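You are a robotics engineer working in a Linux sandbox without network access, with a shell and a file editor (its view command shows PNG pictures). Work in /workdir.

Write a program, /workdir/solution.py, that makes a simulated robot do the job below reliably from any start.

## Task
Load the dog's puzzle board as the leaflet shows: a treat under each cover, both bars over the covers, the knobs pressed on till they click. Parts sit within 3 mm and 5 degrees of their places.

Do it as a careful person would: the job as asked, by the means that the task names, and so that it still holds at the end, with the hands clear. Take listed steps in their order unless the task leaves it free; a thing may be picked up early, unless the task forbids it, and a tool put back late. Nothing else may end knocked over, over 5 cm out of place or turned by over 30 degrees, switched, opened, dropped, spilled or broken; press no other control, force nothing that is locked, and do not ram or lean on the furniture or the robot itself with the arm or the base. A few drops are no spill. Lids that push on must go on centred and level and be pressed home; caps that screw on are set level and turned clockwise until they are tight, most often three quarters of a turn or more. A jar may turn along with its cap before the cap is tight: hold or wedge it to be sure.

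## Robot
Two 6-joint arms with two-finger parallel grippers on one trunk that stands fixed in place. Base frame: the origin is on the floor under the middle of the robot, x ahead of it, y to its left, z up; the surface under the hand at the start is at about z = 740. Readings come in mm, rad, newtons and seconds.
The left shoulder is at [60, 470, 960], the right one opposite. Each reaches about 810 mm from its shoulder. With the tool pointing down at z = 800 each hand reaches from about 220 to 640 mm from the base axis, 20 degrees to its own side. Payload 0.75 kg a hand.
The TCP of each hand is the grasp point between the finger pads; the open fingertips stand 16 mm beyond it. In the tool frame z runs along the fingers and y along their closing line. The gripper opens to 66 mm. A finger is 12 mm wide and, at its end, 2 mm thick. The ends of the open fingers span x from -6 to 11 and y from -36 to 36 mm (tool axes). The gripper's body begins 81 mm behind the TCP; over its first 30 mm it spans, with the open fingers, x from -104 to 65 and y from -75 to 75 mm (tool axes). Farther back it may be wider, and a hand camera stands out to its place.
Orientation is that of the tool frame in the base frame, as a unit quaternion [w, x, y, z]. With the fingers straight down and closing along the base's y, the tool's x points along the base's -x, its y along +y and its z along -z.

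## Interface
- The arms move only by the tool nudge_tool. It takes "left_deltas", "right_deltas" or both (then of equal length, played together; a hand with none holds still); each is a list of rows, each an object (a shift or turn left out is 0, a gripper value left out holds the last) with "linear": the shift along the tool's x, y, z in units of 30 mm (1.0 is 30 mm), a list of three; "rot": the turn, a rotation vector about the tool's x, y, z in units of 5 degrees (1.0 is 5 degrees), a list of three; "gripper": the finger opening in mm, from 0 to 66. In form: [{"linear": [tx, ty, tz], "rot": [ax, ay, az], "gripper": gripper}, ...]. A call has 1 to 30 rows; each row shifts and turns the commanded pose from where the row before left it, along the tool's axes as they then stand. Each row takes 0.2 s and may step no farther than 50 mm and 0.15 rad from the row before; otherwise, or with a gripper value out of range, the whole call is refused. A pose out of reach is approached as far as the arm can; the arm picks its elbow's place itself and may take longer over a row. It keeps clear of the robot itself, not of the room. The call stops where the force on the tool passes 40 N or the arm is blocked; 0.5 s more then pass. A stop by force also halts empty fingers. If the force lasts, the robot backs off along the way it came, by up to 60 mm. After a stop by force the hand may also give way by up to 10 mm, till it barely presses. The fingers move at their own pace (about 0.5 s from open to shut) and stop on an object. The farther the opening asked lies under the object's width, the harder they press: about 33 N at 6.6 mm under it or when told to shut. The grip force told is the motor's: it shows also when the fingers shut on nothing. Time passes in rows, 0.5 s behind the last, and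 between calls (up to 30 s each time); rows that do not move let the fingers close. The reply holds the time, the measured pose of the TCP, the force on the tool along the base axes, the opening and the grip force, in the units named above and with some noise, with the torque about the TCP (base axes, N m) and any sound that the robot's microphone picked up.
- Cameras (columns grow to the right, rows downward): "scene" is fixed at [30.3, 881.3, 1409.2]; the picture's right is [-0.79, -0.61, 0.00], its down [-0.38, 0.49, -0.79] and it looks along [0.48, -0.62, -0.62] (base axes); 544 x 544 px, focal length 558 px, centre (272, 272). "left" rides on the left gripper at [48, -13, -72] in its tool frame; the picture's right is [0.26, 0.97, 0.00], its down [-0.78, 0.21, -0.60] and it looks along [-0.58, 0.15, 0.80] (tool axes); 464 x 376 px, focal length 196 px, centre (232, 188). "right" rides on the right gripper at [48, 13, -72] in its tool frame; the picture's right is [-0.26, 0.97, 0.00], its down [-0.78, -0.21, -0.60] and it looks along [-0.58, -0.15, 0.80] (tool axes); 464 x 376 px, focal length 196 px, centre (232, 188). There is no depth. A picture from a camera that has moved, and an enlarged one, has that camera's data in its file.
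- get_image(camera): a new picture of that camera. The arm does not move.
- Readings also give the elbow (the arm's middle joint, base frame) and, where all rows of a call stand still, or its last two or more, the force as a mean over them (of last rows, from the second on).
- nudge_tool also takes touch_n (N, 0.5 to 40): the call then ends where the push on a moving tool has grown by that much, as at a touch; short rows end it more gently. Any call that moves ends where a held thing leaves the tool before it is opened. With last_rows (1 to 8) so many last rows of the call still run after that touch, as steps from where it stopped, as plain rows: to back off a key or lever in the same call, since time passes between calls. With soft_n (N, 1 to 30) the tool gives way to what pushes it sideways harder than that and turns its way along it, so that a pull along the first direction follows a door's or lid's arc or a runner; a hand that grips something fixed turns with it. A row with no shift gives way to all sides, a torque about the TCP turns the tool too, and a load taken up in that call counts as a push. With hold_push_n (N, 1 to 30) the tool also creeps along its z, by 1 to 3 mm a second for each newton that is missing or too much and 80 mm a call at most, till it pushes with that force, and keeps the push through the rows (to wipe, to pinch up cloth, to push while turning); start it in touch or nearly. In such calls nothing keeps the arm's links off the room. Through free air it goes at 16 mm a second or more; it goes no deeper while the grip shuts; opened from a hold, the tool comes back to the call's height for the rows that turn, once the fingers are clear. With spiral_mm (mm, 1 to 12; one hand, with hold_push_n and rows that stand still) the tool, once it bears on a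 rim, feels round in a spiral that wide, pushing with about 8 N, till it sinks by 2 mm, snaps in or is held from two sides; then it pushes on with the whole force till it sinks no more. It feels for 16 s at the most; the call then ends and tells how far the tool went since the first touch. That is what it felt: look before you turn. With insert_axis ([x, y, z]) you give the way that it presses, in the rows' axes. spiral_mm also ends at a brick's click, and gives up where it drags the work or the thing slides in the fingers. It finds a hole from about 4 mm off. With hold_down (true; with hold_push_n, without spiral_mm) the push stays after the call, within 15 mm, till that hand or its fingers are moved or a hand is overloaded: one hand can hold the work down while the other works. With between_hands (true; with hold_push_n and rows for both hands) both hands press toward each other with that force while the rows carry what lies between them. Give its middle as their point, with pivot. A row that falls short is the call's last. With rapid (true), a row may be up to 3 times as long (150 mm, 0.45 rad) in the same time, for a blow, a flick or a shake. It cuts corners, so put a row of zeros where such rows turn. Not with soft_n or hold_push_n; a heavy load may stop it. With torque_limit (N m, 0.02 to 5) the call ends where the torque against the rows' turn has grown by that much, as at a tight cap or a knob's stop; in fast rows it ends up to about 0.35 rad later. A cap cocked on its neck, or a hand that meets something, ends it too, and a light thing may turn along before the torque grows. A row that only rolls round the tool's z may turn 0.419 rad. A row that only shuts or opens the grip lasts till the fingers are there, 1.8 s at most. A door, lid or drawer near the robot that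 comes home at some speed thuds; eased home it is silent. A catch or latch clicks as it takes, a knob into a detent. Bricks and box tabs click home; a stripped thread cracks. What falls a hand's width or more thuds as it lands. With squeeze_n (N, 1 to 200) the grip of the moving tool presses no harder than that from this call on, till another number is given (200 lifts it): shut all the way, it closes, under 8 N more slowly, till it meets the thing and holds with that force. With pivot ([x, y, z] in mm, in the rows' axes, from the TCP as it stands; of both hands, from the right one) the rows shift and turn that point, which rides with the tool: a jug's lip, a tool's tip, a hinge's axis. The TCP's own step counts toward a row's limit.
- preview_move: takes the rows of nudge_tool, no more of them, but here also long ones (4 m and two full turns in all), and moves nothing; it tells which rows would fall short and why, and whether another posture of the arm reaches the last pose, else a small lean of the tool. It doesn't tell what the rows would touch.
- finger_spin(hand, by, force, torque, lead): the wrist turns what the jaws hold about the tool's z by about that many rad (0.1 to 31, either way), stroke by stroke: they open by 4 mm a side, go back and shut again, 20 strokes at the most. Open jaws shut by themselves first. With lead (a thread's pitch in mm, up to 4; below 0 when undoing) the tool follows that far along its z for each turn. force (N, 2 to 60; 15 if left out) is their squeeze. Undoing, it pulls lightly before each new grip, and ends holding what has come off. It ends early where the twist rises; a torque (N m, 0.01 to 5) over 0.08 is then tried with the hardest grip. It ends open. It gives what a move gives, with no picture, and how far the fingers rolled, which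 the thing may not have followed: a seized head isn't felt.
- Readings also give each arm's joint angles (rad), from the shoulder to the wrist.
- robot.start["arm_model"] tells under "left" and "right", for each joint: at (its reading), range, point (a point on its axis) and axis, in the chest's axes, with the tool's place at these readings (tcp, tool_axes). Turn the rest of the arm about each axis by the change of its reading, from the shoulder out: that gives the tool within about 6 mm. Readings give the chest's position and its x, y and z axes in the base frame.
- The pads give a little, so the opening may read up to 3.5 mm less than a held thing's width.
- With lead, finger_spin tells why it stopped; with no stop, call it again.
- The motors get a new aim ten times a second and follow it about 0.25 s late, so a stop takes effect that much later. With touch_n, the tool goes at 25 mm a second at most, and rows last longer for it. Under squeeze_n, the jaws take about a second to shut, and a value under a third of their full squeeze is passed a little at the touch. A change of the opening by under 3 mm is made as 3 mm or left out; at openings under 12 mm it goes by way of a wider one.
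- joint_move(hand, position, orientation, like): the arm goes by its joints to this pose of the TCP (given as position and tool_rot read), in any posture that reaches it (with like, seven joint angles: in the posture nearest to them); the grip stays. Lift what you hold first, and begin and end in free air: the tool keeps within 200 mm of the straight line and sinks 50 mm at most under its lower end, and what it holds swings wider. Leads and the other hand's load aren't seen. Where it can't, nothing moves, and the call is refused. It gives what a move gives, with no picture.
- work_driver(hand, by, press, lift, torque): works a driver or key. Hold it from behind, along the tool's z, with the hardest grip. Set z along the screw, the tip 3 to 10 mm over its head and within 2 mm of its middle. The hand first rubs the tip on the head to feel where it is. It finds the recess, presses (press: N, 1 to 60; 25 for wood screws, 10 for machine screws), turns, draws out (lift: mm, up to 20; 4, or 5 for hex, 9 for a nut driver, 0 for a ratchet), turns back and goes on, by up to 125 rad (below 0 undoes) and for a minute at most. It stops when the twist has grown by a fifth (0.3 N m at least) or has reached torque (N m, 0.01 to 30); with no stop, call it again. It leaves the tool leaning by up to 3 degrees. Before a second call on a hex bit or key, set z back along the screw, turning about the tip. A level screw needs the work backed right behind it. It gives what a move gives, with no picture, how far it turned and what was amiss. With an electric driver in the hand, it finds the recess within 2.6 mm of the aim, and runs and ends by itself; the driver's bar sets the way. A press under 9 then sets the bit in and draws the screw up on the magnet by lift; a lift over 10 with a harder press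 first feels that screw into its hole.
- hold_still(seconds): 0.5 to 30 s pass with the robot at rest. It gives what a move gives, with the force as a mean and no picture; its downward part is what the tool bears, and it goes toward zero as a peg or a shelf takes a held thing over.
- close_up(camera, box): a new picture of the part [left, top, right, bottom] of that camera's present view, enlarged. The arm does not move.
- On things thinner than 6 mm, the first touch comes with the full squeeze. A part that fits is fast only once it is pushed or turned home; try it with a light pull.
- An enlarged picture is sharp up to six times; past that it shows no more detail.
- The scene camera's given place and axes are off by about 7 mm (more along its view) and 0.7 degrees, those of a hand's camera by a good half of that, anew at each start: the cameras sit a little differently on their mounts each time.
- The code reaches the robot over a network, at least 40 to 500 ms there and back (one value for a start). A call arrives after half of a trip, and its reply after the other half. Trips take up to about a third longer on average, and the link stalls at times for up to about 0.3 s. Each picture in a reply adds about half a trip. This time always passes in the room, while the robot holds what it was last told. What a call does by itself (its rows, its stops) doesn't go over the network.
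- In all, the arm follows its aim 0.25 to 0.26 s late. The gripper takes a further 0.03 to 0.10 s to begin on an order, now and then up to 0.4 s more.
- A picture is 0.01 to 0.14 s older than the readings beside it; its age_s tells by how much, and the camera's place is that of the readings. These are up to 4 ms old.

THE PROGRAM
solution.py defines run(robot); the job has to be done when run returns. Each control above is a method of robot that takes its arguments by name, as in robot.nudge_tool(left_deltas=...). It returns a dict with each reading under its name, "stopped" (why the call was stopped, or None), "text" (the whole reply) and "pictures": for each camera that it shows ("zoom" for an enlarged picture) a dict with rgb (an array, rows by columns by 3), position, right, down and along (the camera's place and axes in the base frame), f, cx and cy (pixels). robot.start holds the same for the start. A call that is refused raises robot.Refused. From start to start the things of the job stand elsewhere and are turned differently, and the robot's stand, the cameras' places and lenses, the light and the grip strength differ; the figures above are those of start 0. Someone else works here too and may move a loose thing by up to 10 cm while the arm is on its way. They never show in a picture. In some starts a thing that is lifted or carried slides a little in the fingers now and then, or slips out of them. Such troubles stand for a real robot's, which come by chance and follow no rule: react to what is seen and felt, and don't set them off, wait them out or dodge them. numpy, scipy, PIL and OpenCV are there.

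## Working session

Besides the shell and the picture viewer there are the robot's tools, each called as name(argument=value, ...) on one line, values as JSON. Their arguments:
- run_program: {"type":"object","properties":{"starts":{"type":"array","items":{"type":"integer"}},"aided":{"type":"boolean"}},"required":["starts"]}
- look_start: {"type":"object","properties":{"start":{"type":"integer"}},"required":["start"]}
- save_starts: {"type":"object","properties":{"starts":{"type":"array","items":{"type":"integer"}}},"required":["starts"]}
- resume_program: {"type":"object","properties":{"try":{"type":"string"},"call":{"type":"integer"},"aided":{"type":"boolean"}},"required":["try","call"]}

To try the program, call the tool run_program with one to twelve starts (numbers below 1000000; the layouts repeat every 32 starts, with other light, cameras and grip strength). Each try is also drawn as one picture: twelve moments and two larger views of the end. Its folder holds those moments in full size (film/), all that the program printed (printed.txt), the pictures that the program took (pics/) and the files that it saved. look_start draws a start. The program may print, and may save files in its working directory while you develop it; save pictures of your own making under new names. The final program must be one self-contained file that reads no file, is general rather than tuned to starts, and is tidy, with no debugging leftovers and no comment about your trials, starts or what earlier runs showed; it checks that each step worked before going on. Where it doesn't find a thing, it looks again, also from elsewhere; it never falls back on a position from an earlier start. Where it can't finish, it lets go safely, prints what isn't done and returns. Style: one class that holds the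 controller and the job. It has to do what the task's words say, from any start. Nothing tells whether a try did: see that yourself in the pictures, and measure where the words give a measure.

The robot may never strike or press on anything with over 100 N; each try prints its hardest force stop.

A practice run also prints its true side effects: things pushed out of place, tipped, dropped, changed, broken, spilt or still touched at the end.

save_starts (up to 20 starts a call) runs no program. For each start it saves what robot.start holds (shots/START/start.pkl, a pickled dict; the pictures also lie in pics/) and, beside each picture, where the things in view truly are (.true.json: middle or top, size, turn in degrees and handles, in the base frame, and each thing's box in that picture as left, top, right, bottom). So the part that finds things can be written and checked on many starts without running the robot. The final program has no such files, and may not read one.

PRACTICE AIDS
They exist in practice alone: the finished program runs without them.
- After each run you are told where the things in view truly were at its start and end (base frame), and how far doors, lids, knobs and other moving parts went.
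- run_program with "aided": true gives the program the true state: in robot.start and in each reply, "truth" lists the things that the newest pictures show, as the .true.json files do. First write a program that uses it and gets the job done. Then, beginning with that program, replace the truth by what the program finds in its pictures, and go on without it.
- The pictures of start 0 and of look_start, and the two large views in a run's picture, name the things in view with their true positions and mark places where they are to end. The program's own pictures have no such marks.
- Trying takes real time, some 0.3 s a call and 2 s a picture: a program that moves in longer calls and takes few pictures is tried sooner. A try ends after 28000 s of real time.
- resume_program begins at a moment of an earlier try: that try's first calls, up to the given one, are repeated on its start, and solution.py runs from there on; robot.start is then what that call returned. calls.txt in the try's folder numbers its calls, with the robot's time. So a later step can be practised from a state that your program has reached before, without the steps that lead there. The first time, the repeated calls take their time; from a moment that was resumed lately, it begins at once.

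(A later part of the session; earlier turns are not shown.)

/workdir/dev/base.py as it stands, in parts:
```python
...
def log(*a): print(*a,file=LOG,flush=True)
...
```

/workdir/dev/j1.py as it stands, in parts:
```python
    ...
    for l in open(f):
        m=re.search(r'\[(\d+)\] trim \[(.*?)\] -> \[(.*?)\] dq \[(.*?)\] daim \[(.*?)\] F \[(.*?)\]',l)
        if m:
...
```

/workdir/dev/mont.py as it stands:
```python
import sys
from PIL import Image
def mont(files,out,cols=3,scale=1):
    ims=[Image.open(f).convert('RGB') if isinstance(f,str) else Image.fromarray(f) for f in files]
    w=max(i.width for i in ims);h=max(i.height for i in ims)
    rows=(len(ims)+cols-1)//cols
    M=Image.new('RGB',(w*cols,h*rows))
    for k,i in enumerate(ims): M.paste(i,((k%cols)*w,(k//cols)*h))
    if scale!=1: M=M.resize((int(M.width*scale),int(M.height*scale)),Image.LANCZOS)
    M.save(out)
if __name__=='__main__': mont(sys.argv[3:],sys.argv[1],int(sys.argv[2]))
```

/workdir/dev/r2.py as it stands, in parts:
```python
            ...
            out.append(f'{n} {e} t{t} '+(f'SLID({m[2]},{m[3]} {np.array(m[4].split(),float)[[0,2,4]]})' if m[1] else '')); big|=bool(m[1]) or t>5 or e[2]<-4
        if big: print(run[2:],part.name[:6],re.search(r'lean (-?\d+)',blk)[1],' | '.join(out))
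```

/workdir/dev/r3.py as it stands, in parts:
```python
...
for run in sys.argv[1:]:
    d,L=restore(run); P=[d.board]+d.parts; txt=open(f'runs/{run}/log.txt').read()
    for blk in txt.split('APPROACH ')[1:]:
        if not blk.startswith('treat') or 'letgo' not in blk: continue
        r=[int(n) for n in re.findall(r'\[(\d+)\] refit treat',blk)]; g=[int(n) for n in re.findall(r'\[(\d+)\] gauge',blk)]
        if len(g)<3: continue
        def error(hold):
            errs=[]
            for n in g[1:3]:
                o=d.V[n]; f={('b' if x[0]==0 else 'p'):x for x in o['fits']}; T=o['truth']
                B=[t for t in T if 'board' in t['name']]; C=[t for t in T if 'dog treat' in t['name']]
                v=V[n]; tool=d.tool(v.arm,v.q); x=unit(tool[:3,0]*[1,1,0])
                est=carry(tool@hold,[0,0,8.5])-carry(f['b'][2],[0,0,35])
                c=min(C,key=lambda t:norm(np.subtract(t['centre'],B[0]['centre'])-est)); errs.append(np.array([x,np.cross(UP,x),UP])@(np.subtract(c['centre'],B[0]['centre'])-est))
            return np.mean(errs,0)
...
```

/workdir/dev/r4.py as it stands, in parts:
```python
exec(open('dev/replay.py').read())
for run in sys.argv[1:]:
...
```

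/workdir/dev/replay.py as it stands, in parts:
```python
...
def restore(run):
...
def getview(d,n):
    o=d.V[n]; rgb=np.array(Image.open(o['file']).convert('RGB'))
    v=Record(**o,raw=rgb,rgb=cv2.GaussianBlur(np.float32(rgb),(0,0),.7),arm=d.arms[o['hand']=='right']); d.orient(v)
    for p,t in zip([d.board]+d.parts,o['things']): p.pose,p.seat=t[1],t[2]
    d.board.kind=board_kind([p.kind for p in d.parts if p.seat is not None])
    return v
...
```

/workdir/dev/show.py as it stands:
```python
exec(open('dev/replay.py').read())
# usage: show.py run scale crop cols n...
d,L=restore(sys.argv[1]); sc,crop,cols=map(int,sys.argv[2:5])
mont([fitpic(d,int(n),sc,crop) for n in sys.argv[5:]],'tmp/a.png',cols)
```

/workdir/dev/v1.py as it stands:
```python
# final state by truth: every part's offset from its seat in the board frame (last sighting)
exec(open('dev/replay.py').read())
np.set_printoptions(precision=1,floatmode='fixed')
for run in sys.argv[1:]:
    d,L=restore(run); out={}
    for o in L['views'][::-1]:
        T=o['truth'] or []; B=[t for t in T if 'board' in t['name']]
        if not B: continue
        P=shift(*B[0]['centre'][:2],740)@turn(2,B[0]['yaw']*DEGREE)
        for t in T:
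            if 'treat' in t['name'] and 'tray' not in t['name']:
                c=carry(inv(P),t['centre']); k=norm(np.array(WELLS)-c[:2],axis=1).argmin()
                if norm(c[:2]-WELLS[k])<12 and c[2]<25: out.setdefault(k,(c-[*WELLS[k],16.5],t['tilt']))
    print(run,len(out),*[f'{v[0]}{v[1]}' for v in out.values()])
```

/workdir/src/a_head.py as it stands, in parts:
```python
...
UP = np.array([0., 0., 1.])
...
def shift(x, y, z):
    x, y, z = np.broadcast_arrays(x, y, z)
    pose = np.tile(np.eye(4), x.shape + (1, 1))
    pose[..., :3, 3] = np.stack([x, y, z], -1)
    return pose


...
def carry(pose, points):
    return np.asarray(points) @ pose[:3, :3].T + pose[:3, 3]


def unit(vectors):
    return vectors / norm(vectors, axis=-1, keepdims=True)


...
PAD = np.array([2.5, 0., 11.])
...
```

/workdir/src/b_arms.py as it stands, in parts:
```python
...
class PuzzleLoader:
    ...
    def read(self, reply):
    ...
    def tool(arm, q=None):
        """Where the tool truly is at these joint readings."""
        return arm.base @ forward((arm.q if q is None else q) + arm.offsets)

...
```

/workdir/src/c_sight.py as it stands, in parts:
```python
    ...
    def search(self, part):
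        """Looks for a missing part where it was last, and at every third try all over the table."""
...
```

```bash
cd /workdir && python3 dev/v1.py $(cd runs; ls -d 023*) && for r in runs/023*; do echo == $r; grep -E "WELL" $r/log.txt | awk '{print $0}' | sed 's/.*share [0-9.]* //' | cut -c1-40 | tr '\n' ' '; echo; grep -E "SETBACK|SLID|FOUND|FORGOT|SETDOWN|SEARCH|PUSH" $r/log.txt | cut -c1-150; done
```

```text
023_start10 6 [0.6 0.9 0.5]0 [ 0.6 -0.7  0.5]0 [0.4 1.1 0.5]0 [0.3 1.4 0.5]0 [ 1.5 -0.2  0.5]0 [-0.4 -0.4  0.5]0
023_start11 6 [0.0 1.4 0.5]0 [-0.3  1.1  0.5]0 [-0.0 -1.4  0.5]0 [0.3 1.8 0.5]0 [0.9 1.1 0.5]0 [ 0.3 -1.1  0.5]0
023_start12 6 [ 0.7 -0.1  0.5]0 [0.6 0.2 0.5]0 [1.1 0.2 0.5]0 [3.1 2.5 0.5]0 [ 0.4 -0.3  0.5]0 [0.4 1.0 0.5]0
023_start13 6 [-0.9 -2.5  0.5]0 [ 0.2 -1.2  0.5]0 [-1.2 -1.8  0.5]0 [0.2 0.2 0.5]0 [0.8 1.8 0.5]0 [-2.2  1.5  0.5]0
023_start14 6 [ 0.1 -0.2  0.5]0 [ 0.1 -0.5  0.5]0 [1.3 0.2 0.5]0 [-1.1  0.4  0.5]0 [ 0.9 -0.7  0.5]0 [-0.2 -1.1  0.5]0
023_start15 6 [-0.7  0.3  0.5]0 [ 0.3 -0.3  0.5]0 [ 0.8 -0.6  0.5]0 [0.9 0.5 0.5]0 [-0.4  0.6  0.5]0 [ 1.3 -2.3  0.5]0
023_start7 6 [ 2.7 -2.1  0.5]0 [ 2.2 -1.7  0.5]0 [ 0.9 -2.8  0.5]0 [-1.3 -0.3  0.5]0 [3.1 0.7 0.5]0 [ 3.2 -1.9  0.5]0
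023_start8 6 [ 0.0 -2.0  0.5]0 [1.0 1.0 0.5]0 [ 4.0 -3.0  0.5]0 [ 1.0 -1.0  0.5]0 [ 1.0 -4.0  0.5]0 [-1.0 -1.0  0.5]0
== runs/023_start10
[ 0.4  0.1  0.2  0.1  0.0 -1.6] [ 0.1  0.5  0.6 -0.0  0.0 -2.1] [ 0.1  0.0 -0.1  0.1  0.0  1.4] [ 0.5 -0.8  0.1  0.1  0.0  2.1] [ 0.2 -1.1 -0.0  0.2 -0.0 -1.1] [-0.3 -1.3 -0.6  0.0 -0.1  0.2] 
[225] SETDOWN treat
[233] SEARCH treat [355.0 157.4 740.7] 0
   FOUND treat (array([354.4, 156.5, 743.1]), -29, 0)
   [319] PUSH 8 moved [-1.5  0.1 -7.4] clicked None
   [352] PUSH 8 moved [-2.5  0.8 -0.9] clicked None
   [405] gauge SLID pentagon cover 0.67 [ 1.9 -0.2  1.5  0.2 -0.2 -0.2] 1.00 [ 2.2  0.1  5.3 -0.1 -1.9 -0.1]
   [415] PUSH 8 moved [-2.6  3.9 -5.7] clicked None
   [448] PUSH 8 moved [-2.0  1.3 -6.3] clicked None
   [546] PUSH 18 moved [-1.5  2.2  0.2] clicked False
   [563] PUSH 30 moved [-0.3  1.4 -3.7] clicked True
   [590] PUSH 18 moved [ 0.2 -0.2 -4.0] clicked True
== runs/023_start11
[ 0.2 -0.7 -0.6  0.2  0.0 -2.0] [ 0.2 -1.8 -0.3  0.2  0.0 -1.6] [ 0.5 -1.0 -0.9  0.2  0.0  0.6] [ 0.5  1.0 -1.0  0.2  0.0 -2.2] [ 0.1 -0.6 -0.7  0.3  0.0  0.3] [ 0.3 -1.6  0.0  0.3  0.1 -2.2] 
   [290] PUSH 8 moved [-0.8 -0.7 -7.5] clicked None
[409] SETDOWN pentagon cover
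[416] SEARCH pentagon cover [503.8 481.1 742.0] 0
   FOUND pentagon cover (array([504.3, 482.6, 742.0]), -13, 0)
[428] SETBACK the pentagon cover is not where it was
[428] SEARCH pentagon cover [504.5 482.6 742.9] 0
   FOUND pentagon cover (array([468.0, 410.3, 741.6]), -20, 0)
   [456] PUSH 8 moved [-0.7 -0.0 -7.3] clicked None
   [552] PUSH 18 moved [-0.8  2.6 -5.3] clicked False
   [570] PUSH 30 moved [-0.4  2.5 -6.2] clicked True
   [605] PUSH 18 moved [-0.6  5.4 -4.3] clicked False
   [623] PUSH 30 moved [ 2.3 -3.1 -0.0] clicked True
== runs/023_start12
[ 0.7  0.2  0.2  0.0 -0.0 -0.6] [ 2.4  2.7 -0.4 -0.1 -0.1 -2.2] [-0.7  1.0 -0.3 -0.1 -0.1  1.0] [-0.4  0.3  0.5  0.1 -0.0 -0.2] [-0.3 -0.2  0.2  0.1 -0.1 -1.2] [ 0.4 -0.1  0.7  0.0  0.0 -5.3] 
[112] SETBACK the treat is not where it was
[112] SEARCH treat [ 461.2 -342.3  741.8] 0
   FOUND treat (array([ 460.7, -339.9,  741.4]), -39, 0)
   FORGOT round cover False
   FORGOT triangle cover False
   FORGOT oval cover False
[119] SEARCH round cover [800.2 398.6 738.9] 0
   FOUND round cover (array([800.6, 400.0, 738.6]), -5, 0)
   FOUND oval cover (array([586.0, 405.3, 738.4]), 32, 0)
[126] SEARCH triangle cover [461.1 339.2 739.6] 0
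   FOUND triangle cover (array([461.1, 339.0, 740.1]), -29, 0)
   FORGOT bar False
[132] SEARCH bar [ 569.7 -133.6  742.4] 0
   FORGOT triangle cover False
   FORGOT oval cover False
   FOUND bar (array([ 571.6, -134.5,  740.4]), 0, 1)
   FORGOT knob False
[139] SEARCH triangle cover [461.1 339.0 740.1] 0
   FOUND triangle cover (array([460.7, 339.8, 738.1]), -29, 0)
   FOUND oval cover (array([587.6, 403.8, 737.0]), 35, 1)
   FORGOT bar False
   FOUND knob (array([649.3, 233.9, 755.9]), -5, 31)
[146] SEARCH bar [ 571.6 -134.5  740.4] 0
   FORGOT triangle cover False
   FORGOT oval cover False
   FOUND bar (array([ 571.2, -135.0,  740.3]), 0, 1)
   FORGOT knob False
[153] SEARCH triangle cover [460.7 339.8 738.1] 0
   FOUND triangle cover (array([460.4, 339.2, 740.5]), -29, 0)
   FOUND oval cover (array([589.5, 403.0, 734.5]), 33, 11)
   FOUND knob (array([710.2, 567.3, 739.6]), -1, 0)
   [358] PUSH 8 moved [-1.2  0.3 -6.0] clicked None
[465] SETDOWN round cover
[472] SEARCH round cover [504.1 549.9 738.3] 0
   FOUND round cover (array([505.2, 550.1, 739.7]), -6, 0)
[484] SETBACK the round cover is not where it was
[484] SEARCH round cover [505.2 550.2 739.8] 0
   FOUND round cover (array([453.5, 601.1, 738.6]), 1, 0)
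   [617] PUSH 18 moved [ -0.8   2.4 -11.6] clicked True
   [648] PUSH 18 moved [-2.9  0.5 -2.9] clicked False
   [667] PUSH 30 moved [-0.1  0.9 -3.1] clicked True
== runs/023_start13
[-1.6 -1.6 -0.3  0.2 -0.0 -1.8] [-2.4  0.6 -0.9  0.0 -0.1 -1.0] [ 0.4  1.1 -0.7  0.2  0.0 -1.6] [-0.5 -0.5 -0.5  0.1 -0.0 -1.5] [-0.8 -2.8 -0.1  0.3  0.0 -2.4] [ 0.4 -2.4  0.3  0.2  0.0 -1.2] 
   [326] PUSH 8 moved [-0.1  0.2 -6.4] clicked None
   [390] PUSH 8 moved [-2.3  2.0 -7.6] clicked None
[411] SETDOWN round cover
[418] SEARCH round cover [456.1 417.5 740.1] 0
   FOUND round cover (array([456.0, 418.6, 739.7]), 8, 0)
   FORGOT bar False
[425] SEARCH bar [ 555.2 -191.1  741.3] 0
   FOUND bar (array([ 556.1, -190.4,  741.3]), -8, 1)
   [457] PUSH 8 moved [-2.7  2.6 -4.8] clicked None
   [554] PUSH 18 moved [-0.3 -0.3 -1.7] clicked True
   [586] PUSH 18 moved [ 0.1  2.1 -2.8] clicked True
== runs/023_start14
[-1.1  1.1 -1.0 -0.2 -0.0  0.6] [-0.1  0.7 -1.0 -0.2  0.0 -1.7] [ 1.1  0.9 -1.3 -0.2  0.0 -0.6] [-0.2  0.5 -1.0 -0.2  0.0  1.0] [ 0.5  0.4 -0.6 -0.3 -0.0 -0.9] [ 0.7 -1.1 -0.6  0.0  0.3 -1.2] 
[229] SETDOWN treat
[237] SEARCH treat [ 278.3 -124.8  740.9] 0
   FOUND treat (array([ 280.0, -124.3,  736.1]), 11, 5)
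   [294] PUSH 8 moved [-0.7  1.6 -7.0] clicked None
   [328] PUSH 8 moved [-1.2  1.5 -4.2] clicked None
   [356] PUSH 8 moved [-0.7 -0.7 -7.7] clicked None
   [451] PUSH 8 moved [-0.9  1.2 -9.6] clicked None
[504] SETDOWN bar
[511] SEARCH bar [ 396.1 -252.0  740.6] 0
   FOUND bar (array([ 395.5, -253.0,  741.2]), -126, 1)
   [574] PUSH 18 moved [-0.9  1.6 -4.0] clicked True
   [605] PUSH 18 moved [ 0.9 -2.1 -3.5] clicked False
[613] SETBACK the knob does not sit right
   [639] PUSH 18 moved [-2.2 -3.3 -2.7] clicked True
== runs/023_start15
[ 0.5 -1.8 -0.9  0.2 -0.0 -0.3] [-0.4 -0.6 -0.2  0.1  0.0 -1.4] [ 0.8 -0.1 -1.0  0.2  0.0 -3.2] [ 0.6 -3.2 -0.3  0.2  0.0 -0.4] [-0.4 -0.5  0.0  0.2  0.1 -1.5] [ 0.2 -1.6 -0.4  0.4  0.0 -2.1] 
   [342] PUSH 8 moved [ 0.3 -0.6 -5.3] clicked None
[388] SETDOWN hexagon cover
[396] SEARCH hexagon cover [437.2 261.9 740.7] 0
   FOUND hexagon cover (array([437.0, 263.9, 741.3]), 21, 0)
   FORGOT bar False
[403] SEARCH bar [ 573.6 -306.7  742.2] 0
   FOUND bar (array([ 575.8, -308.5,  741.3]), 177, 1)
   [527] PUSH 18 moved [-2.3  1.9 -0.7] clicked False
   [544] PUSH 30 moved [-0.2  1.0 -3.8] clicked True
   [570] PUSH 18 moved [ 0.4  1.7 -2.1] clicked False
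   [589] PUSH 30 moved [-1.8 -1.5 -1.4] clicked True
== runs/023_start7
[ 2.0 -1.1  0.8  0.0  0.0  3.5] [ 2.2 -1.2  0.1 -0.0  0.0  0.5] [-1.2  0.4 -0.2 -0.1 -0.0  0.4] [ 0.9 -1.5  0.1 -0.1  0.0  0.1] [ 2.4 -0.7 -0.1 -0.2 -0.0 -2.2] [ 2.6  1.7  0.2 -0.3  0.1 -0.4] 
   [261] PUSH 8 moved [-1.3  1.2 -6.0] clicked None
   [296] PUSH 8 moved [-0.7  0.7 -7.7] clicked None
   [317] gauge SLID square cover 0.70 [-0.4  0.2 -0.1 -0.1 -0.2  0.4] 0.90 [  5.3   0.6  -2.8  -0.5 -22.1   2.3]
[317] SETBACK the left arm cannot reach there
   [321] gauge SLID square cover 0.65 [ 1.3 -0.4  0.7  0.5  0.7 -3.8] 0.88 [-3.2 -0.1  4.8  0.4 18.5 -2.5]
   [329] PUSH 8 moved [-0.4 -1.3 -0.0] clicked None
[330] SETBACK the square cover did not go in
   [372] PUSH 8 moved [ -1.1   0.6 -10.5] clicked None
[385] SETBACK the hexagon cover is not where it was
[385] SEARCH hexagon cover [315.0 205.8 740.2] 0
   FOUND hexagon cover (array([385.5, 262.8, 739.9]), 47, 0)
   [446] PUSH 8 moved [-0.5  2.5 -8.4] clicked None
   [484] PUSH 8 moved [ -0.6  -1.8 -10.6] clicked None
[485] SETBACK the bar did not go in
[513] SETDOWN bar
[521] SEARCH bar [ 397.9 -198.3  740.6] 0
   FOUND bar (array([ 398.2, -199.1,  740.8]), 168, 1)
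[539] SETDOWN bar
[548] SEARCH bar [ 473.8 -331.5  740.7] 0
   FOUND bar (array([ 473.6, -332.1,  742.8]), -95, 1)
   FORGOT knob False
[555] SEARCH knob [504.6 304.1 741.3] 0
   FOUND knob (array([505.3, 303.9, 741.6]), -3, 0)
   [621] PUSH 18 moved [-1.2  2.3  0.1] clicked False
   [638] PUSH 30 moved [-0.4  1.2 -3.4] clicked True
   [673] PUSH 18 moved [-0.0  1.1 -1.1] clicked False
   [690] PUSH 30 moved [ 0.4  0.5 -2.1] clicked True
== runs/023_start8
[ 1.4 -0.9 -0.6  0.0  0.2 -0.2] [ 0.9 -1.3 -0.2  0.0  0.1 -2.8] [ 2.9  0.6 -0.7  0.0  0.2 -1.1] [ 3.7 -2.4 -0.1  0.0  0.2 -1.7] [ 0.3 -0.4 -0.2  0.1  0.2 -0.6] [ 1.5 -2.2 -0.2  0.0  0.2 -0.2] 
   [529] PUSH 8 moved [ -1.2  -2.1 -24.0] clicked None
   [561] PUSH 18 moved [-0.3  0.5 -5.2] clicked False
   [578] PUSH 30 moved [-0.6  0.5 -2.1] clicked True
   [606] PUSH 18 moved [ 0.2 -1.3 -2.9] clicked False
   [623] PUSH 30 moved [ 0.4  0.1 -2.7] clicked True
```

View /workdir/runs/023_start11/film.png

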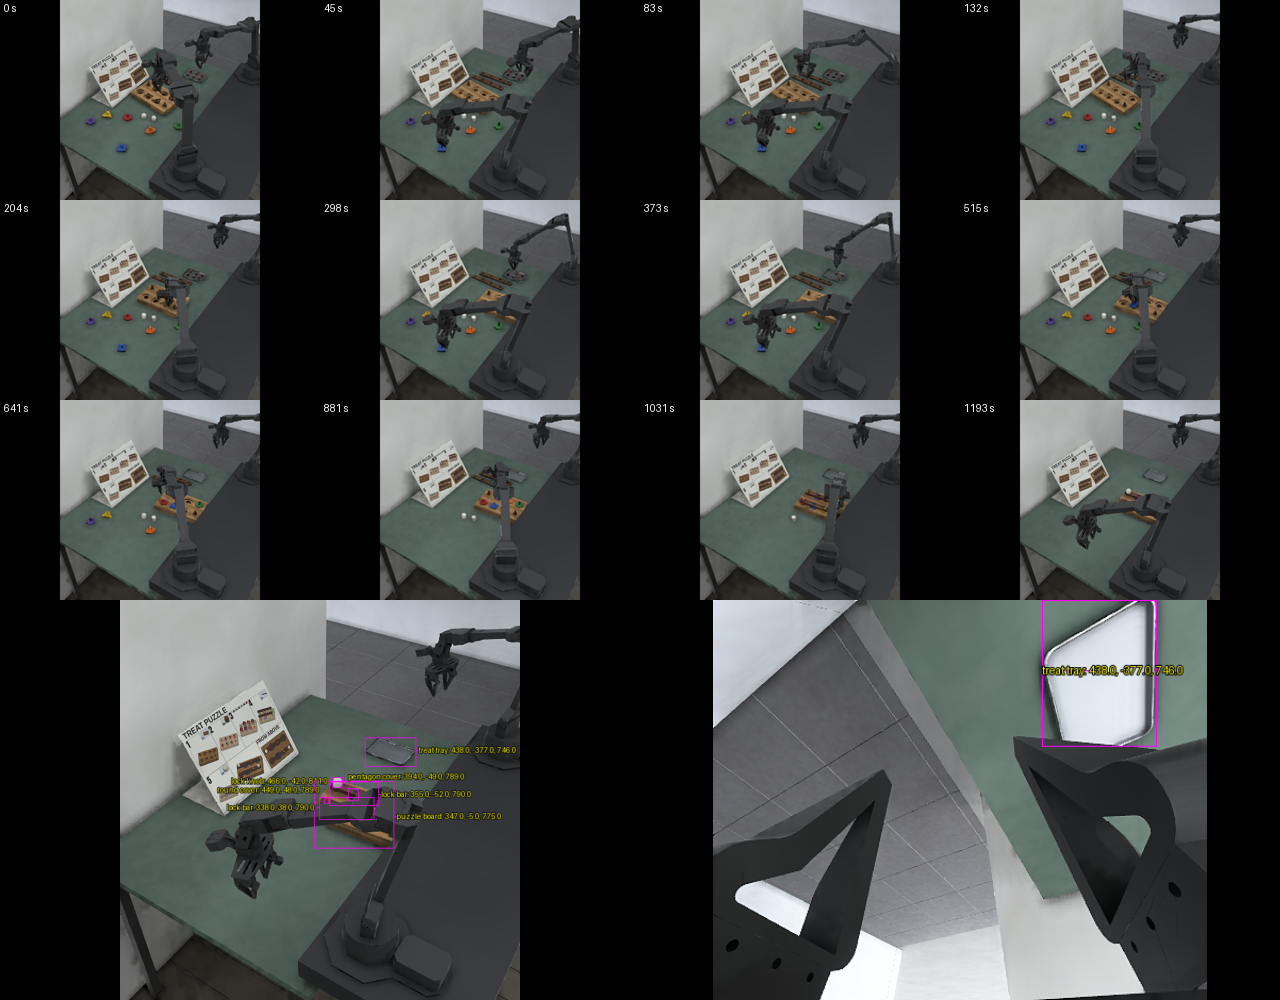

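```bash
cd /workdir && cat > dev/r5.py <<'E'
# per treat: in-hand error (truth), let-go offset, well result; all along the tool's level x and y
exec(open('dev/replay.py').read())
import re
np.set_printoptions(precision=1,floatmode='fixed',sign=' ')
R=[]
for run in sys.argv[1:]:
    d,L=restore(run); txt=open(f'runs/{run}/log.txt').read()
    for blk in txt.split('APPROACH ')[1:]:
        if not blk.startswith('treat') or 'letgo' not in blk or 'WELL' not in blk: continue
        g=[int(n) for n in re.findall(r'\[(\d+)\] gauge',blk)]; lean=int(re.search(r'lean (-?\d+)',blk)[1])
        v0=getview(d,g[0]); v1=getview(d,g[1]); hold=inv(d.tool(v1.arm,v1.q))@v1.fits[0][1]; errs=[]
        for n in g[1:3]:
            v=getview(d,n); f=next(x for x in v.fits if x[0]==0); tool=d.tool(v.arm,v.q); x=unit(tool[:3,0]*[1,1,0]); A=np.array([x,np.cross(UP,x),UP])
            B=[t for t in v.truth if 'board' in t['name']]; C=[t for t in v.truth if 'dog treat' in t['name']]
            est=carry(tool@hold,[0,0,8.5])-carry(f[2],[0,0,35])
            c=min(C,key=lambda t:norm(np.subtract(t['centre'],B[0]['centre'])-est)); errs.append(A@(np.subtract(c['centre'],B[0]['centre'])-est))
        e=np.mean(errs,0); m=re.findall(r'\[(\d+)\] WELL.*?\] score.*?\[(.*?)\]',blk)[0]; w=np.array(m[1].split(),float); w=A[:2]@f[2][:3,:2]@w[:2]
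        vw=getview(d,int(m[0])); fb=vw.fits[0]; bm=A[:2]@(fb[2]-fb[1])[:3,3]
        pad=(inv(hold)@shift(*PAD))[:3,3]; pad=A@(tool@hold)[:3,:3]@pad
        F=re.findall(r'F \[(.*?)\]',blk.split('letgo')[0])[-1]; lg=np.array(re.search(r'letgo treat \[(.*?)\]',blk)[1].split(),float)
        lgw=A[:2]@(tool@hold)[:3,:2]@lg[:2]
        R.append(np.r_[lean,e,lgw,w,w-e[:2]-lgw,bm]); print(run[4:],m[0],v.arm.hand[0],f'lean {lean:3d} hand',e,'pad',pad,'letgo',lgw,lg[2],'well',w,'rest',w-e[:2]-lgw,'board',bm,'F',F,'!!'*bool(norm(w)>2.8))
R=np.array(R); print(R.mean(0),R.std(0)); print(np.corrcoef(R.T)[0])
E
python3 dev/r5.py $(cd runs; ls -d 023*)
```

```text
start10 101 r lean   0 hand [ 0.9  0.1  1.6] pad [  1.7   0.0  13.1] letgo [ 0.5  0.1] 5.3 well [ 0.1 -0.4] rest [-1.3 -0.6] board [ 0.0 -0.7] F 2.0 1.0 1.0 
start10 128 r lean   0 hand [ 0.5 -0.2 -0.5] pad [  0.6   0.0  12.0] letgo [ 0.6 -0.5] 5.6 well [ 0.5 -0.1] rest [-0.6  0.6] board [ 0.0 -0.0] F -1.0 -3.0  2.0 
start10 158 r lean   5 hand [ 0.8  0.0  1.5] pad [  1.1   0.2  13.9] letgo [ 0.6 -0.0] 4.6 well [-0.0 -0.1] rest [-1.4 -0.1] board [ 0.3 -0.1] F -2.0 -2.0  2.0 
start10 183 r lean  15 hand [ 0.3 -0.1  0.1] pad [-2.0  0.2 17.6] letgo [-0.5 -0.1] 3.8 well [-0.8 -0.5] rest [-0.6 -0.3] board [ 0.2 -0.6] F -1.0 -2.0  1.0 
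start10 213 r lean  20 hand [ 0.3 -0.8  0.3] pad [  0.2   0.0  14.8] letgo [ 0.1 -0.7] 5.1 well [-1.1 -0.2] rest [-1.5  1.3] board [ 0.3 -0.6] F -1.0 -2.0  2.0 
start10 265 l lean  10 hand [-0.2 -0.1  0.3] pad [  0.3   0.1  15.5] letgo [ 0.6 -0.5] 5.6 well [-0.3 -1.3] rest [-0.7 -0.7] board [ 0.0 -0.1] F -0.0 -1.0  2.0 
start11 115 r lean   0 hand [ 2.3  0.0  1.7] pad [ 1.4 -0.0 13.7] letgo [-0.9  0.3] 7.1 well [-0.7 -0.2] rest [-2.1 -0.5] board [ 0.1 -0.2] F  0.0 -1.0  2.0 
start11 138 r lean   0 hand [ 0.9  0.4  0.5] pad [  2.2   0.0  14.4] letgo [-0.2  0.1] 5.3 well [-1.8 -0.2] rest [-2.5 -0.7] board [-0.0  0.0] F -0.0 -1.0  1.0 
start11 161 r lean   0 hand [ 0.7  0.3  1.0] pad [  1.1   0.1  14.6] letgo [ 0.0 -1.0] 6.0 well [-1.0 -0.5] rest [-1.7  0.2] board [ 0.0  0.1] F -2.0 -2.0  1.0 
start11 186 r lean   5 hand [ 1.6 -0.5  0.8] pad [  0.1   0.0  13.9] letgo [ 1.0  0.1] 5.6 well [ 1.0 -0.5] rest [-1.6 -0.1] board [ 0.2 -0.0] F -1.0 -1.0  2.0 
start11 212 r lean  15 hand [ 0.4 -0.8  0.6] pad [  0.8   0.0  15.9] letgo [-0.8 -0.8] 6.6 well [-0.6 -0.1] rest [-0.2  1.5] board [-0.0  0.0] F -0.0 -1.0  0.0 
start11 237 r lean  25 hand [-1.3 -1.1  0.5] pad [  0.9   0.1  16.1] letgo [ 0.1 -0.7] 6.2 well [-1.6 -0.3] rest [-0.4  1.5] board [ 0.3 -0.8] F -2.0 -3.0  1.0 
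start12 184 r lean   0 hand [-0.2 -0.3  0.2] pad [  0.4   0.1  16.7] letgo [ 0.8 -0.3] 3.8 well [ 0.7  0.2] rest [ 0.1  0.8] board [ 0.0 -0.5] F -2.0 -6.0  1.0 
start12 209 r lean   0 hand [ 0.8 -1.1  1.4] pad [  0.9   0.1  16.0] letgo [-0.0  0.5] 7.0 well [ 2.4  2.7] rest [ 1.6  3.3] board [-0.1 -0.2] F -1.0 -1.0  1.0 !!
start12 235 r lean   0 hand [ 0.6 -0.7  0.9] pad [-0.2  0.0 14.0] letgo [-0.5 -0.2] 7.0 well [-0.7  1.0] rest [-0.8  1.9] board [-0.4  0.1] F -3.0 -3.0  1.0 
start12 258 r lean   0 hand [ 1.3 -0.8  2.4] pad [ 1.1 -0.0 14.3] letgo [-1.0  0.3] 6.8 well [-0.4  0.3] rest [-0.7  0.8] board [-0.1  0.1] F  0.0 -0.0  2.0 
start12 283 r lean  15 hand [ 0.1  0.4  0.1] pad [-0.1  0.2 17.0] letgo [ 0.1  0.3] 3.5 well [-0.3 -0.2] rest [-0.5 -0.9] board [ 0.0  0.1] F -2.0 -4.0  1.0 
start12 307 r lean  15 hand [ 1.4  0.3  2.4] pad [-1.8 -0.0 14.2] letgo [ 0.3  0.6] 4.1 well [ 0.4 -0.1] rest [-1.2 -1.0] board [ 0.1 -0.2] F -1.0 -1.0  4.0 
start13 104 r lean   0 hand [ 1.9  1.4  1.5] pad [-0.6 -0.2 14.4] letgo [ 0.3 -1.1] 6.6 well [-1.6  1.6] rest [-3.8  1.3] board [ 0.1 -0.3] F -0.0  0.0  2.0 
start13 130 r lean   0 hand [ 1.2  1.0  0.9] pad [-1.3 -0.3 16.5] letgo [ 0.6 -0.8] 5.1 well [ 0.5  2.4] rest [-1.3  2.2] board [-0.1 -0.1] F -2.0 -4.0  2.0 
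start13 156 r lean   5 hand [-0.2  1.0  1.1] pad [ 0.6 -0.2 14.6] letgo [ 0.9 -0.7] 5.5 well [ 1.1 -0.4] rest [ 0.4 -0.7] board [-0.2 -0.1] F -3.0 -3.0  0.0 
start13 184 r lean  10 hand [ 0.8  0.5  1.1] pad [-0.4 -0.1 14.3] letgo [-0.7  0.2] 4.0 well [-0.5  0.5] rest [-0.6 -0.2] board [-0.2 -0.5] F 1.0 0.0 3.0 
start13 209 r lean  15 hand [-0.2  0.4  0.9] pad [-0.2 -0.1 14.9] letgo [-0.8  0.6] 5.8 well [-2.8  0.8] rest [-1.8 -0.2] board [-0.4 -0.4] F 1.0 1.0 0.0 !!
start13 241 r lean  25 hand [-1.3 -0.2  0.0] pad [-0.3 -0.0 16.6] letgo [ 1.0  0.0] 3.7 well [-2.4 -0.5] rest [-2.1 -0.3] board [ 0.2 -0.0] F -7.0 -6.0  3.0 
start14 104 r lean   0 hand [-0.9 -0.1  0.9] pad [ 0.9 -0.1 14.4] letgo [-0.8  0.4] 6.9 well [-1.1 -1.1] rest [ 0.6 -1.5] board [ 0.3  0.0] F -0.0 -0.0  2.0 
start14 137 r lean   0 hand [ 0.3 -0.3  0.6] pad [-0.5 -0.1 12.8] letgo [-1.0  0.6] 4.6 well [-0.7 -0.1] rest [-0.0 -0.4] board [ 0.0  0.1] F -0.0  0.0  1.0 
start14 164 r lean   5 hand [ 0.8  0.3  0.0] pad [-1.9 -0.0 14.0] letgo [-0.6  0.7] 6.6 well [-0.9  1.1] rest [-1.1  0.1] board [-0.3  0.3] F 1.0 0.0 2.0 
start14 194 r lean  10 hand [-0.4  1.5  0.0] pad [ 2.3 -0.1 14.7] letgo [-0.7 -0.8] 6.9 well [-0.5 -0.2] rest [ 0.6 -0.9] board [-0.2 -0.4] F -1.0 -0.0  3.0 
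start14 218 r lean  20 hand [ 0.5  1.8  0.1] pad [-1.2 -0.0 15.8] letgo [ 0.1  0.6] 4.7 well [-0.4  0.5] rest [-1.0 -1.8] board [-0.1 -0.0] F -4.0 -4.0  2.0 
start14 272 l lean  20 hand [-1.8  2.5 -0.2] pad [ 0.0 -0.2 15.4] letgo [ 0.3  0.2] 3.7 well [-0.7  1.1] rest [ 0.8 -1.6] board [ 0.3  0.3] F -4.0  5.0  1.0 
start15 104 r lean   0 hand [-0.3 -0.8  0.7] pad [  1.5   0.1  13.3] letgo [-0.6 -0.6] 5.0 well [-1.8 -0.5] rest [-0.9  0.9] board [ 0.3  0.1] F -1.0 -2.0  1.0 
start15 132 r lean   0 hand [-0.3  0.5 -0.1] pad [  0.5   0.1  14.8] letgo [ 0.8  0.4] 4.3 well [-0.6  0.4] rest [-1.1 -0.5] board [-0.1  0.3] F  0.0 -0.0  1.0 
start15 156 r lean   5 hand [ 0.1  0.3  1.1] pad [  0.6   0.1  16.2] letgo [ 0.8 -0.5] 4.4 well [-0.1 -0.8] rest [-1.0 -0.6] board [-0.3  0.1] F -3.0 -4.0  0.0 
start15 186 r lean  10 hand [-0.8  0.4 -0.2] pad [-1.3  0.1 17.4] letgo [-0.2  0.7] 3.8 well [-3.2 -0.6] rest [-2.2 -1.7] board [ 0.0 -0.3] F -0.0 -2.0  1.0 !!
start15 208 r lean  20 hand [-1.1  0.1 -0.1] pad [-0.9  0.1 16.1] letgo [ 0.7  0.4] 5.4 well [-0.5  0.4] rest [-0.1 -0.1] board [-0.1 -0.2] F -0.0  0.0  2.0 
start15 237 r lean  25 hand [ 0.3  0.1  0.1] pad [  0.3   0.1  17.3] letgo [ 0.1  0.5] 7.1 well [-1.6 -0.2] rest [-2.0 -0.8] board [-0.0  0.5] F  3.0  2.0 -1.0 
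start7 108 r lean   0 hand [ 1.7  0.1  1.0] pad [ 0.5 -0.0 13.3] letgo [ 0.7  0.8] 4.5 well [ 1.1  2.0] rest [-1.3  1.1] board [ 0.1 -0.2] F -1.0 -1.0  1.0 
start7 133 r lean   0 hand [ 1.3  0.7 -0.5] pad [  0.6   0.1  14.4] letgo [ 0.4  0.1] 5.9 well [ 1.2  2.2] rest [-0.5  1.4] board [ 0.2 -0.2] F -1.0 -1.0  1.0 
start7 156 r lean   5 hand [ 1.0  0.4  0.5] pad [-1.4  0.0 15.2] letgo [-0.3 -0.1] 6.0 well [-0.4 -1.2] rest [-1.2 -1.5] board [-0.1 -0.0] F -0.0 -1.0  1.0 
start7 180 r lean  15 hand [ 0.4 -0.1  0.2] pad [-1.0 -0.1 15.5] letgo [ 1.0 -0.4] 5.5 well [ 1.5  0.9] rest [ 0.1  1.4] board [-0.3 -0.2] F -0.0 -1.0  0.0 
start7 208 r lean  20 hand [ 0.4 -0.3  1.0] pad [-1.0  0.0 17.5] letgo [-0.4  0.2] 6.7 well [ 0.7  2.4] rest [ 0.7  2.5] board [ 0.2 -0.3] F 1.0 1.0 2.0 
start7 233 r lean  25 hand [-0.5 -0.4  0.4] pad [ 0.6 -0.1 21.8] letgo [ 1.1 -0.1] 3.1 well [-1.8  2.6] rest [-2.4  3.1] board [-0.5 -0.1] F -5.0 -6.0  1.0 !!
start8 145 r lean   0 hand [ 0.7 -0.1  0.9] pad [  1.3   0.1  14.4] letgo [ 0.2  0.1] 6.1 well [-1.4  0.9] rest [-2.2  0.9] board [-0.0 -0.3] F  0.0 -0.0  2.0 
start8 171 r lean   0 hand [-0.1 -0.1  0.5] pad [-0.0  0.0 14.0] letgo [ 1.1  0.3] 5.5 well [-0.9  1.3] rest [-1.9  1.1] board [ 0.1 -0.1] F -1.0 -2.0  1.0 
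start8 201 r lean   0 hand [ 0.2  0.4  0.8] pad [  1.0   0.0  15.8] letgo [-0.5  0.8] 4.7 well [-2.9 -0.6] rest [-2.6 -1.8] board [ 0.5  0.2] F -0.0 -0.0  1.0 !!
start8 228 r lean   5 hand [ 0.1  0.1 -0.1] pad [  0.8   0.0  14.5] letgo [-0.4  0.4] 6.2 well [-3.7  2.4] rest [-3.4  1.8] board [ 0.2 -0.1] F -1.0 -1.0  1.0 !!
start8 257 r lean  15 hand [-0.6 -0.5  0.2] pad [  1.2   0.0  15.3] letgo [ 0.8  0.3] 5.6 well [-0.3  0.4] rest [-0.5  0.5] board [-0.2 -0.1] F -1.0 -1.0  1.0 
start8 284 r lean  15 hand [-1.2 -0.1 -0.1] pad [-1.9  0.1 15.0] letgo [ 0.6  0.2] 4.1 well [-1.5  2.2] rest [-0.9  2.1] board [ 0.2 -0.4] F -2.0 -6.0  2.0 
[ 8.2  0.3  0.1  0.6  0.1  0.0 -0.6  0.4 -1.0  0.3  0.0 -0.1] [ 8.7  0.9  0.7  0.7  0.6  0.5  1.2  1.1  1.1  1.3  0.2  0.3]
[ 1.0 -0.5  0.0 -0.3  0.2  0.0 -0.2  0.0  0.1 -0.0 -0.1 -0.2]
```

```bash
cd /workdir && grep -E "calib|^treat|cover |^bar|^knob|^board" runs/023_start12/log.txt | head -20 | cut -c1-200; sed -n '/APPROACH treat/,$p' runs/023_start12/log.txt | head -48 | cut -c1-170; python3 dev/show.py 023_start12 2 200 4 109 111 112 114 116 118 2>&1 | tail -1
```

```text
calib True 16 739.8375661249462 [1.0 1.5 1.0 1.9 1.3 1.3 0.8 1.3 1.1 0.8 1.8 1.0 1.6 1.1 1.4 0.7]
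board (array([501.2,  71.3, 739.8]), np.float64(-99.9))
treat (array([ 461.2, -342.3,  741.8]), np.float64(7.5))
treat (array([ 484.8, -299.9,  741.9]), np.float64(6.8))
treat (array([ 502.6, -364.7,  742.0]), np.float64(-8.9))
treat (array([ 544.0, -387.0,  741.4]), np.float64(-24.5))
treat (array([ 526.2, -321.8,  741.4]), np.float64(68.2))
treat (array([ 568.0, -345.3,  741.4]), np.float64(58.4))
round cover (array([800.2, 398.6, 738.9]), np.float64(1.8))
square cover (array([387.4, 509.5, 740.3]), np.float64(-27.1))
triangle cover (array([461.1, 339.2, 739.6]), np.float64(90.8))
pentagon cover (array([501.3, 462.9, 738.1]), np.float64(37.3))
oval cover (array([589.2, 406.8, 739.8]), np.float64(42.6))
hexagon cover (array([540.7, 322.5, 739.5]), np.float64(-7.1))
bar (array([ 525.3, -204.2,  742.1]), np.float64(175.3))
bar (array([ 569.7, -133.6,  742.4]), np.float64(-0.0))
knob (array([712.0, 570.5, 739.6]), np.float64(0.7))
knob (array([658.7, 229.9, 739.7]), np.float64(-2.8))
   FORGOT round cover False
   FORGOT triangle cover False
[108] APPROACH treat right at [ 461.2 -342.3  741.8] 7 tilt 0 lean 0 gap 39 t 259.2
      [109] glide left to [341.0 541.7 960.0] miss [-1.2 -1.8 -2.1] q [ 0.3 -0.2  2.1 -0.0  1.3 -0.0]
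      [110] glide right to [ 463.7 -341.9  831.3] miss [-0.9 -0.3 -3.1] q [0.3 0.4 1.8 0.0 1.0 0.2]
      [111] grip 39 -> 39.0 0.0 moved [-0.3 -0.3 -1.8]
   [112] refit treat False score 0.50 share 0.67 n2 moved [ 0.6  3.2 -0.3  0.0 -0.0 -4.6] z 1.6
[112] SETBACK the treat is not where it was
[112] SEARCH treat [ 461.2 -342.3  741.8] 0
      [113] glide right to [ 469.2 -322.2  921.5] miss [-0.9  0.2 -2.9] q [0.3 0.4 1.5 0.0 1.4 1.2]
      [114] grip 66 -> 66.0 0.2 moved [-0.2  0.5  1.8]
      [116] glide right to [ 458.7 -334.3  922.8] miss [-1.0  0.7 -0.8] q [0.3 0.3 1.6 0.0 1.3 0.1]
      [118] glide right to [ 465.0 -351.1  922.7] miss [0.9 1.3 2.8] q [ 0.3  0.3  1.6 -0.0  1.3 -1.0]
   FOUND treat (array([ 460.7, -339.9,  741.4]), -39, 0)
   FORGOT round cover False
   FORGOT triangle cover False
   FORGOT oval cover False
[119] SEARCH round cover [800.2 398.6 738.9] 0
      [120] glide right to [ 341.0 -541.7  960.0] miss [ 0.1 -0.5 -0.6] q [-0.3 -0.2  2.1  0.0  1.2  0.1]
      [121] glide left to [ 521.3  344.4 1037.2] miss [-3.2 -0.0 -2.5] q [-0.3 -0.0  1.9  0.3  0.6 -1.7]
      [123] glide left to [540.3 414.8 971.7] miss [0.3 0.1 0.6] q [-0.1  0.1  1.9  0.0  0.5  0.1]
      [125] glide left to [552.7 458.8 978.4] miss [-2.0 -0.2 -0.9] q [ 0.0  0.1  1.9 -0.2  0.5  1.1]
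   FOUND round cover (array([800.6, 400.0, 738.6]), -5, 0)
   FOUND oval cover (array([586.0, 405.3, 738.4]), 32, 0)
[126] SEARCH triangle cover [461.1 339.2 739.6] 0
      [127] glide left to [463.5 347.2 921.8] miss [-0.4 -1.2 -0.8] q [-0.3  0.3  1.6 -0.0  1.4  1.0]
      [129] glide left to [458.0 334.8 922.0] miss [ 1.5 -0.5  3.0] q [-0.3  0.3  1.6 -0.0  1.4  0.1]
      [131] glide left to [471.0 318.4 920.4] miss [-1.2  1.2 -0.6] q [-0.3  0.4  1.5 -0.0  1.4 -1.3]
   FOUND triangle cover (array([461.1, 339.0, 740.1]), -29, 0)
   FORGOT bar False
[132] SEARCH bar [ 569.7 -133.6  742.4] 0
      [133] glide left to [341.0 541.7 960.0] miss [ 0.2 -0.5 -0.1] q [ 0.3 -0.2  2.1 -0.0  1.2 -0.0]
      [134] glide right to [ 511.5 -120.2 1013.4] miss [-0.3 -0.6  1.5] q [ 0.7  0.7  0.6 -0.0  1.7  1.4]
      [136] glide right to [ 513.7 -156.1 1000.9] miss [ 1.2  1.6 -1.8] q [0.6 0.7 0.7 0.0 1.7 0.0]
      [138] glide right to [ 536.5 -182.0 1001.2] miss [-0.3  0.8  0.9] q [ 0.5  0.7  0.6  0.0  1.7 -0.9]
   FORGOT triangle cover False
   FORGOT oval cover False
   FOUND bar (array([ 571.6, -134.5,  740.4]), 0, 1)
   FORGOT knob False
[139] SEARCH triangle cover [461.1 339.0 740.1] 0
      [140] glide right to [ 341.0 -541.7  960.0] miss [-1.7 -1.6  0.1] q [-0.2 -0.2  2.1  0.0  1.2  0.1]
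      [141] glide left to [470.2 318.4 920.5] miss [ 1.0  0.5 -0.8] q [-0.3  0.4  1.5 -0.0  1.4 -1.2]
      [143] glide left to [457.9 332.6 921.9] miss [-0.4 -1.5  0.7] q [-0.3  0.3  1.6 -0.0  1.4 -0.0]
      [145] glide left to [467.0 349.5 921.6] miss [-0.4  0.2  0.3] q [-0.3  0.4  1.6 -0.0  1.4  1.2]
   FOUND triangle cover (array([460.7, 339.8, 738.1]), -29, 0)
   FOUND oval cover (array([587.6, 403.8, 737.0]), 35, 1)
   FORGOT bar False
   FOUND knob (array([649.3, 233.9, 755.9]), -5, 31)
[146] SEARCH bar [ 571.6 -134.5  740.4] 0
      [147] glide left to [341.0 541.7 960.0] miss [0.3 0.3 1.0] q [ 0.3 -0.2  2.1 -0.0  1.3 -0.0]
KeyError: 109
```

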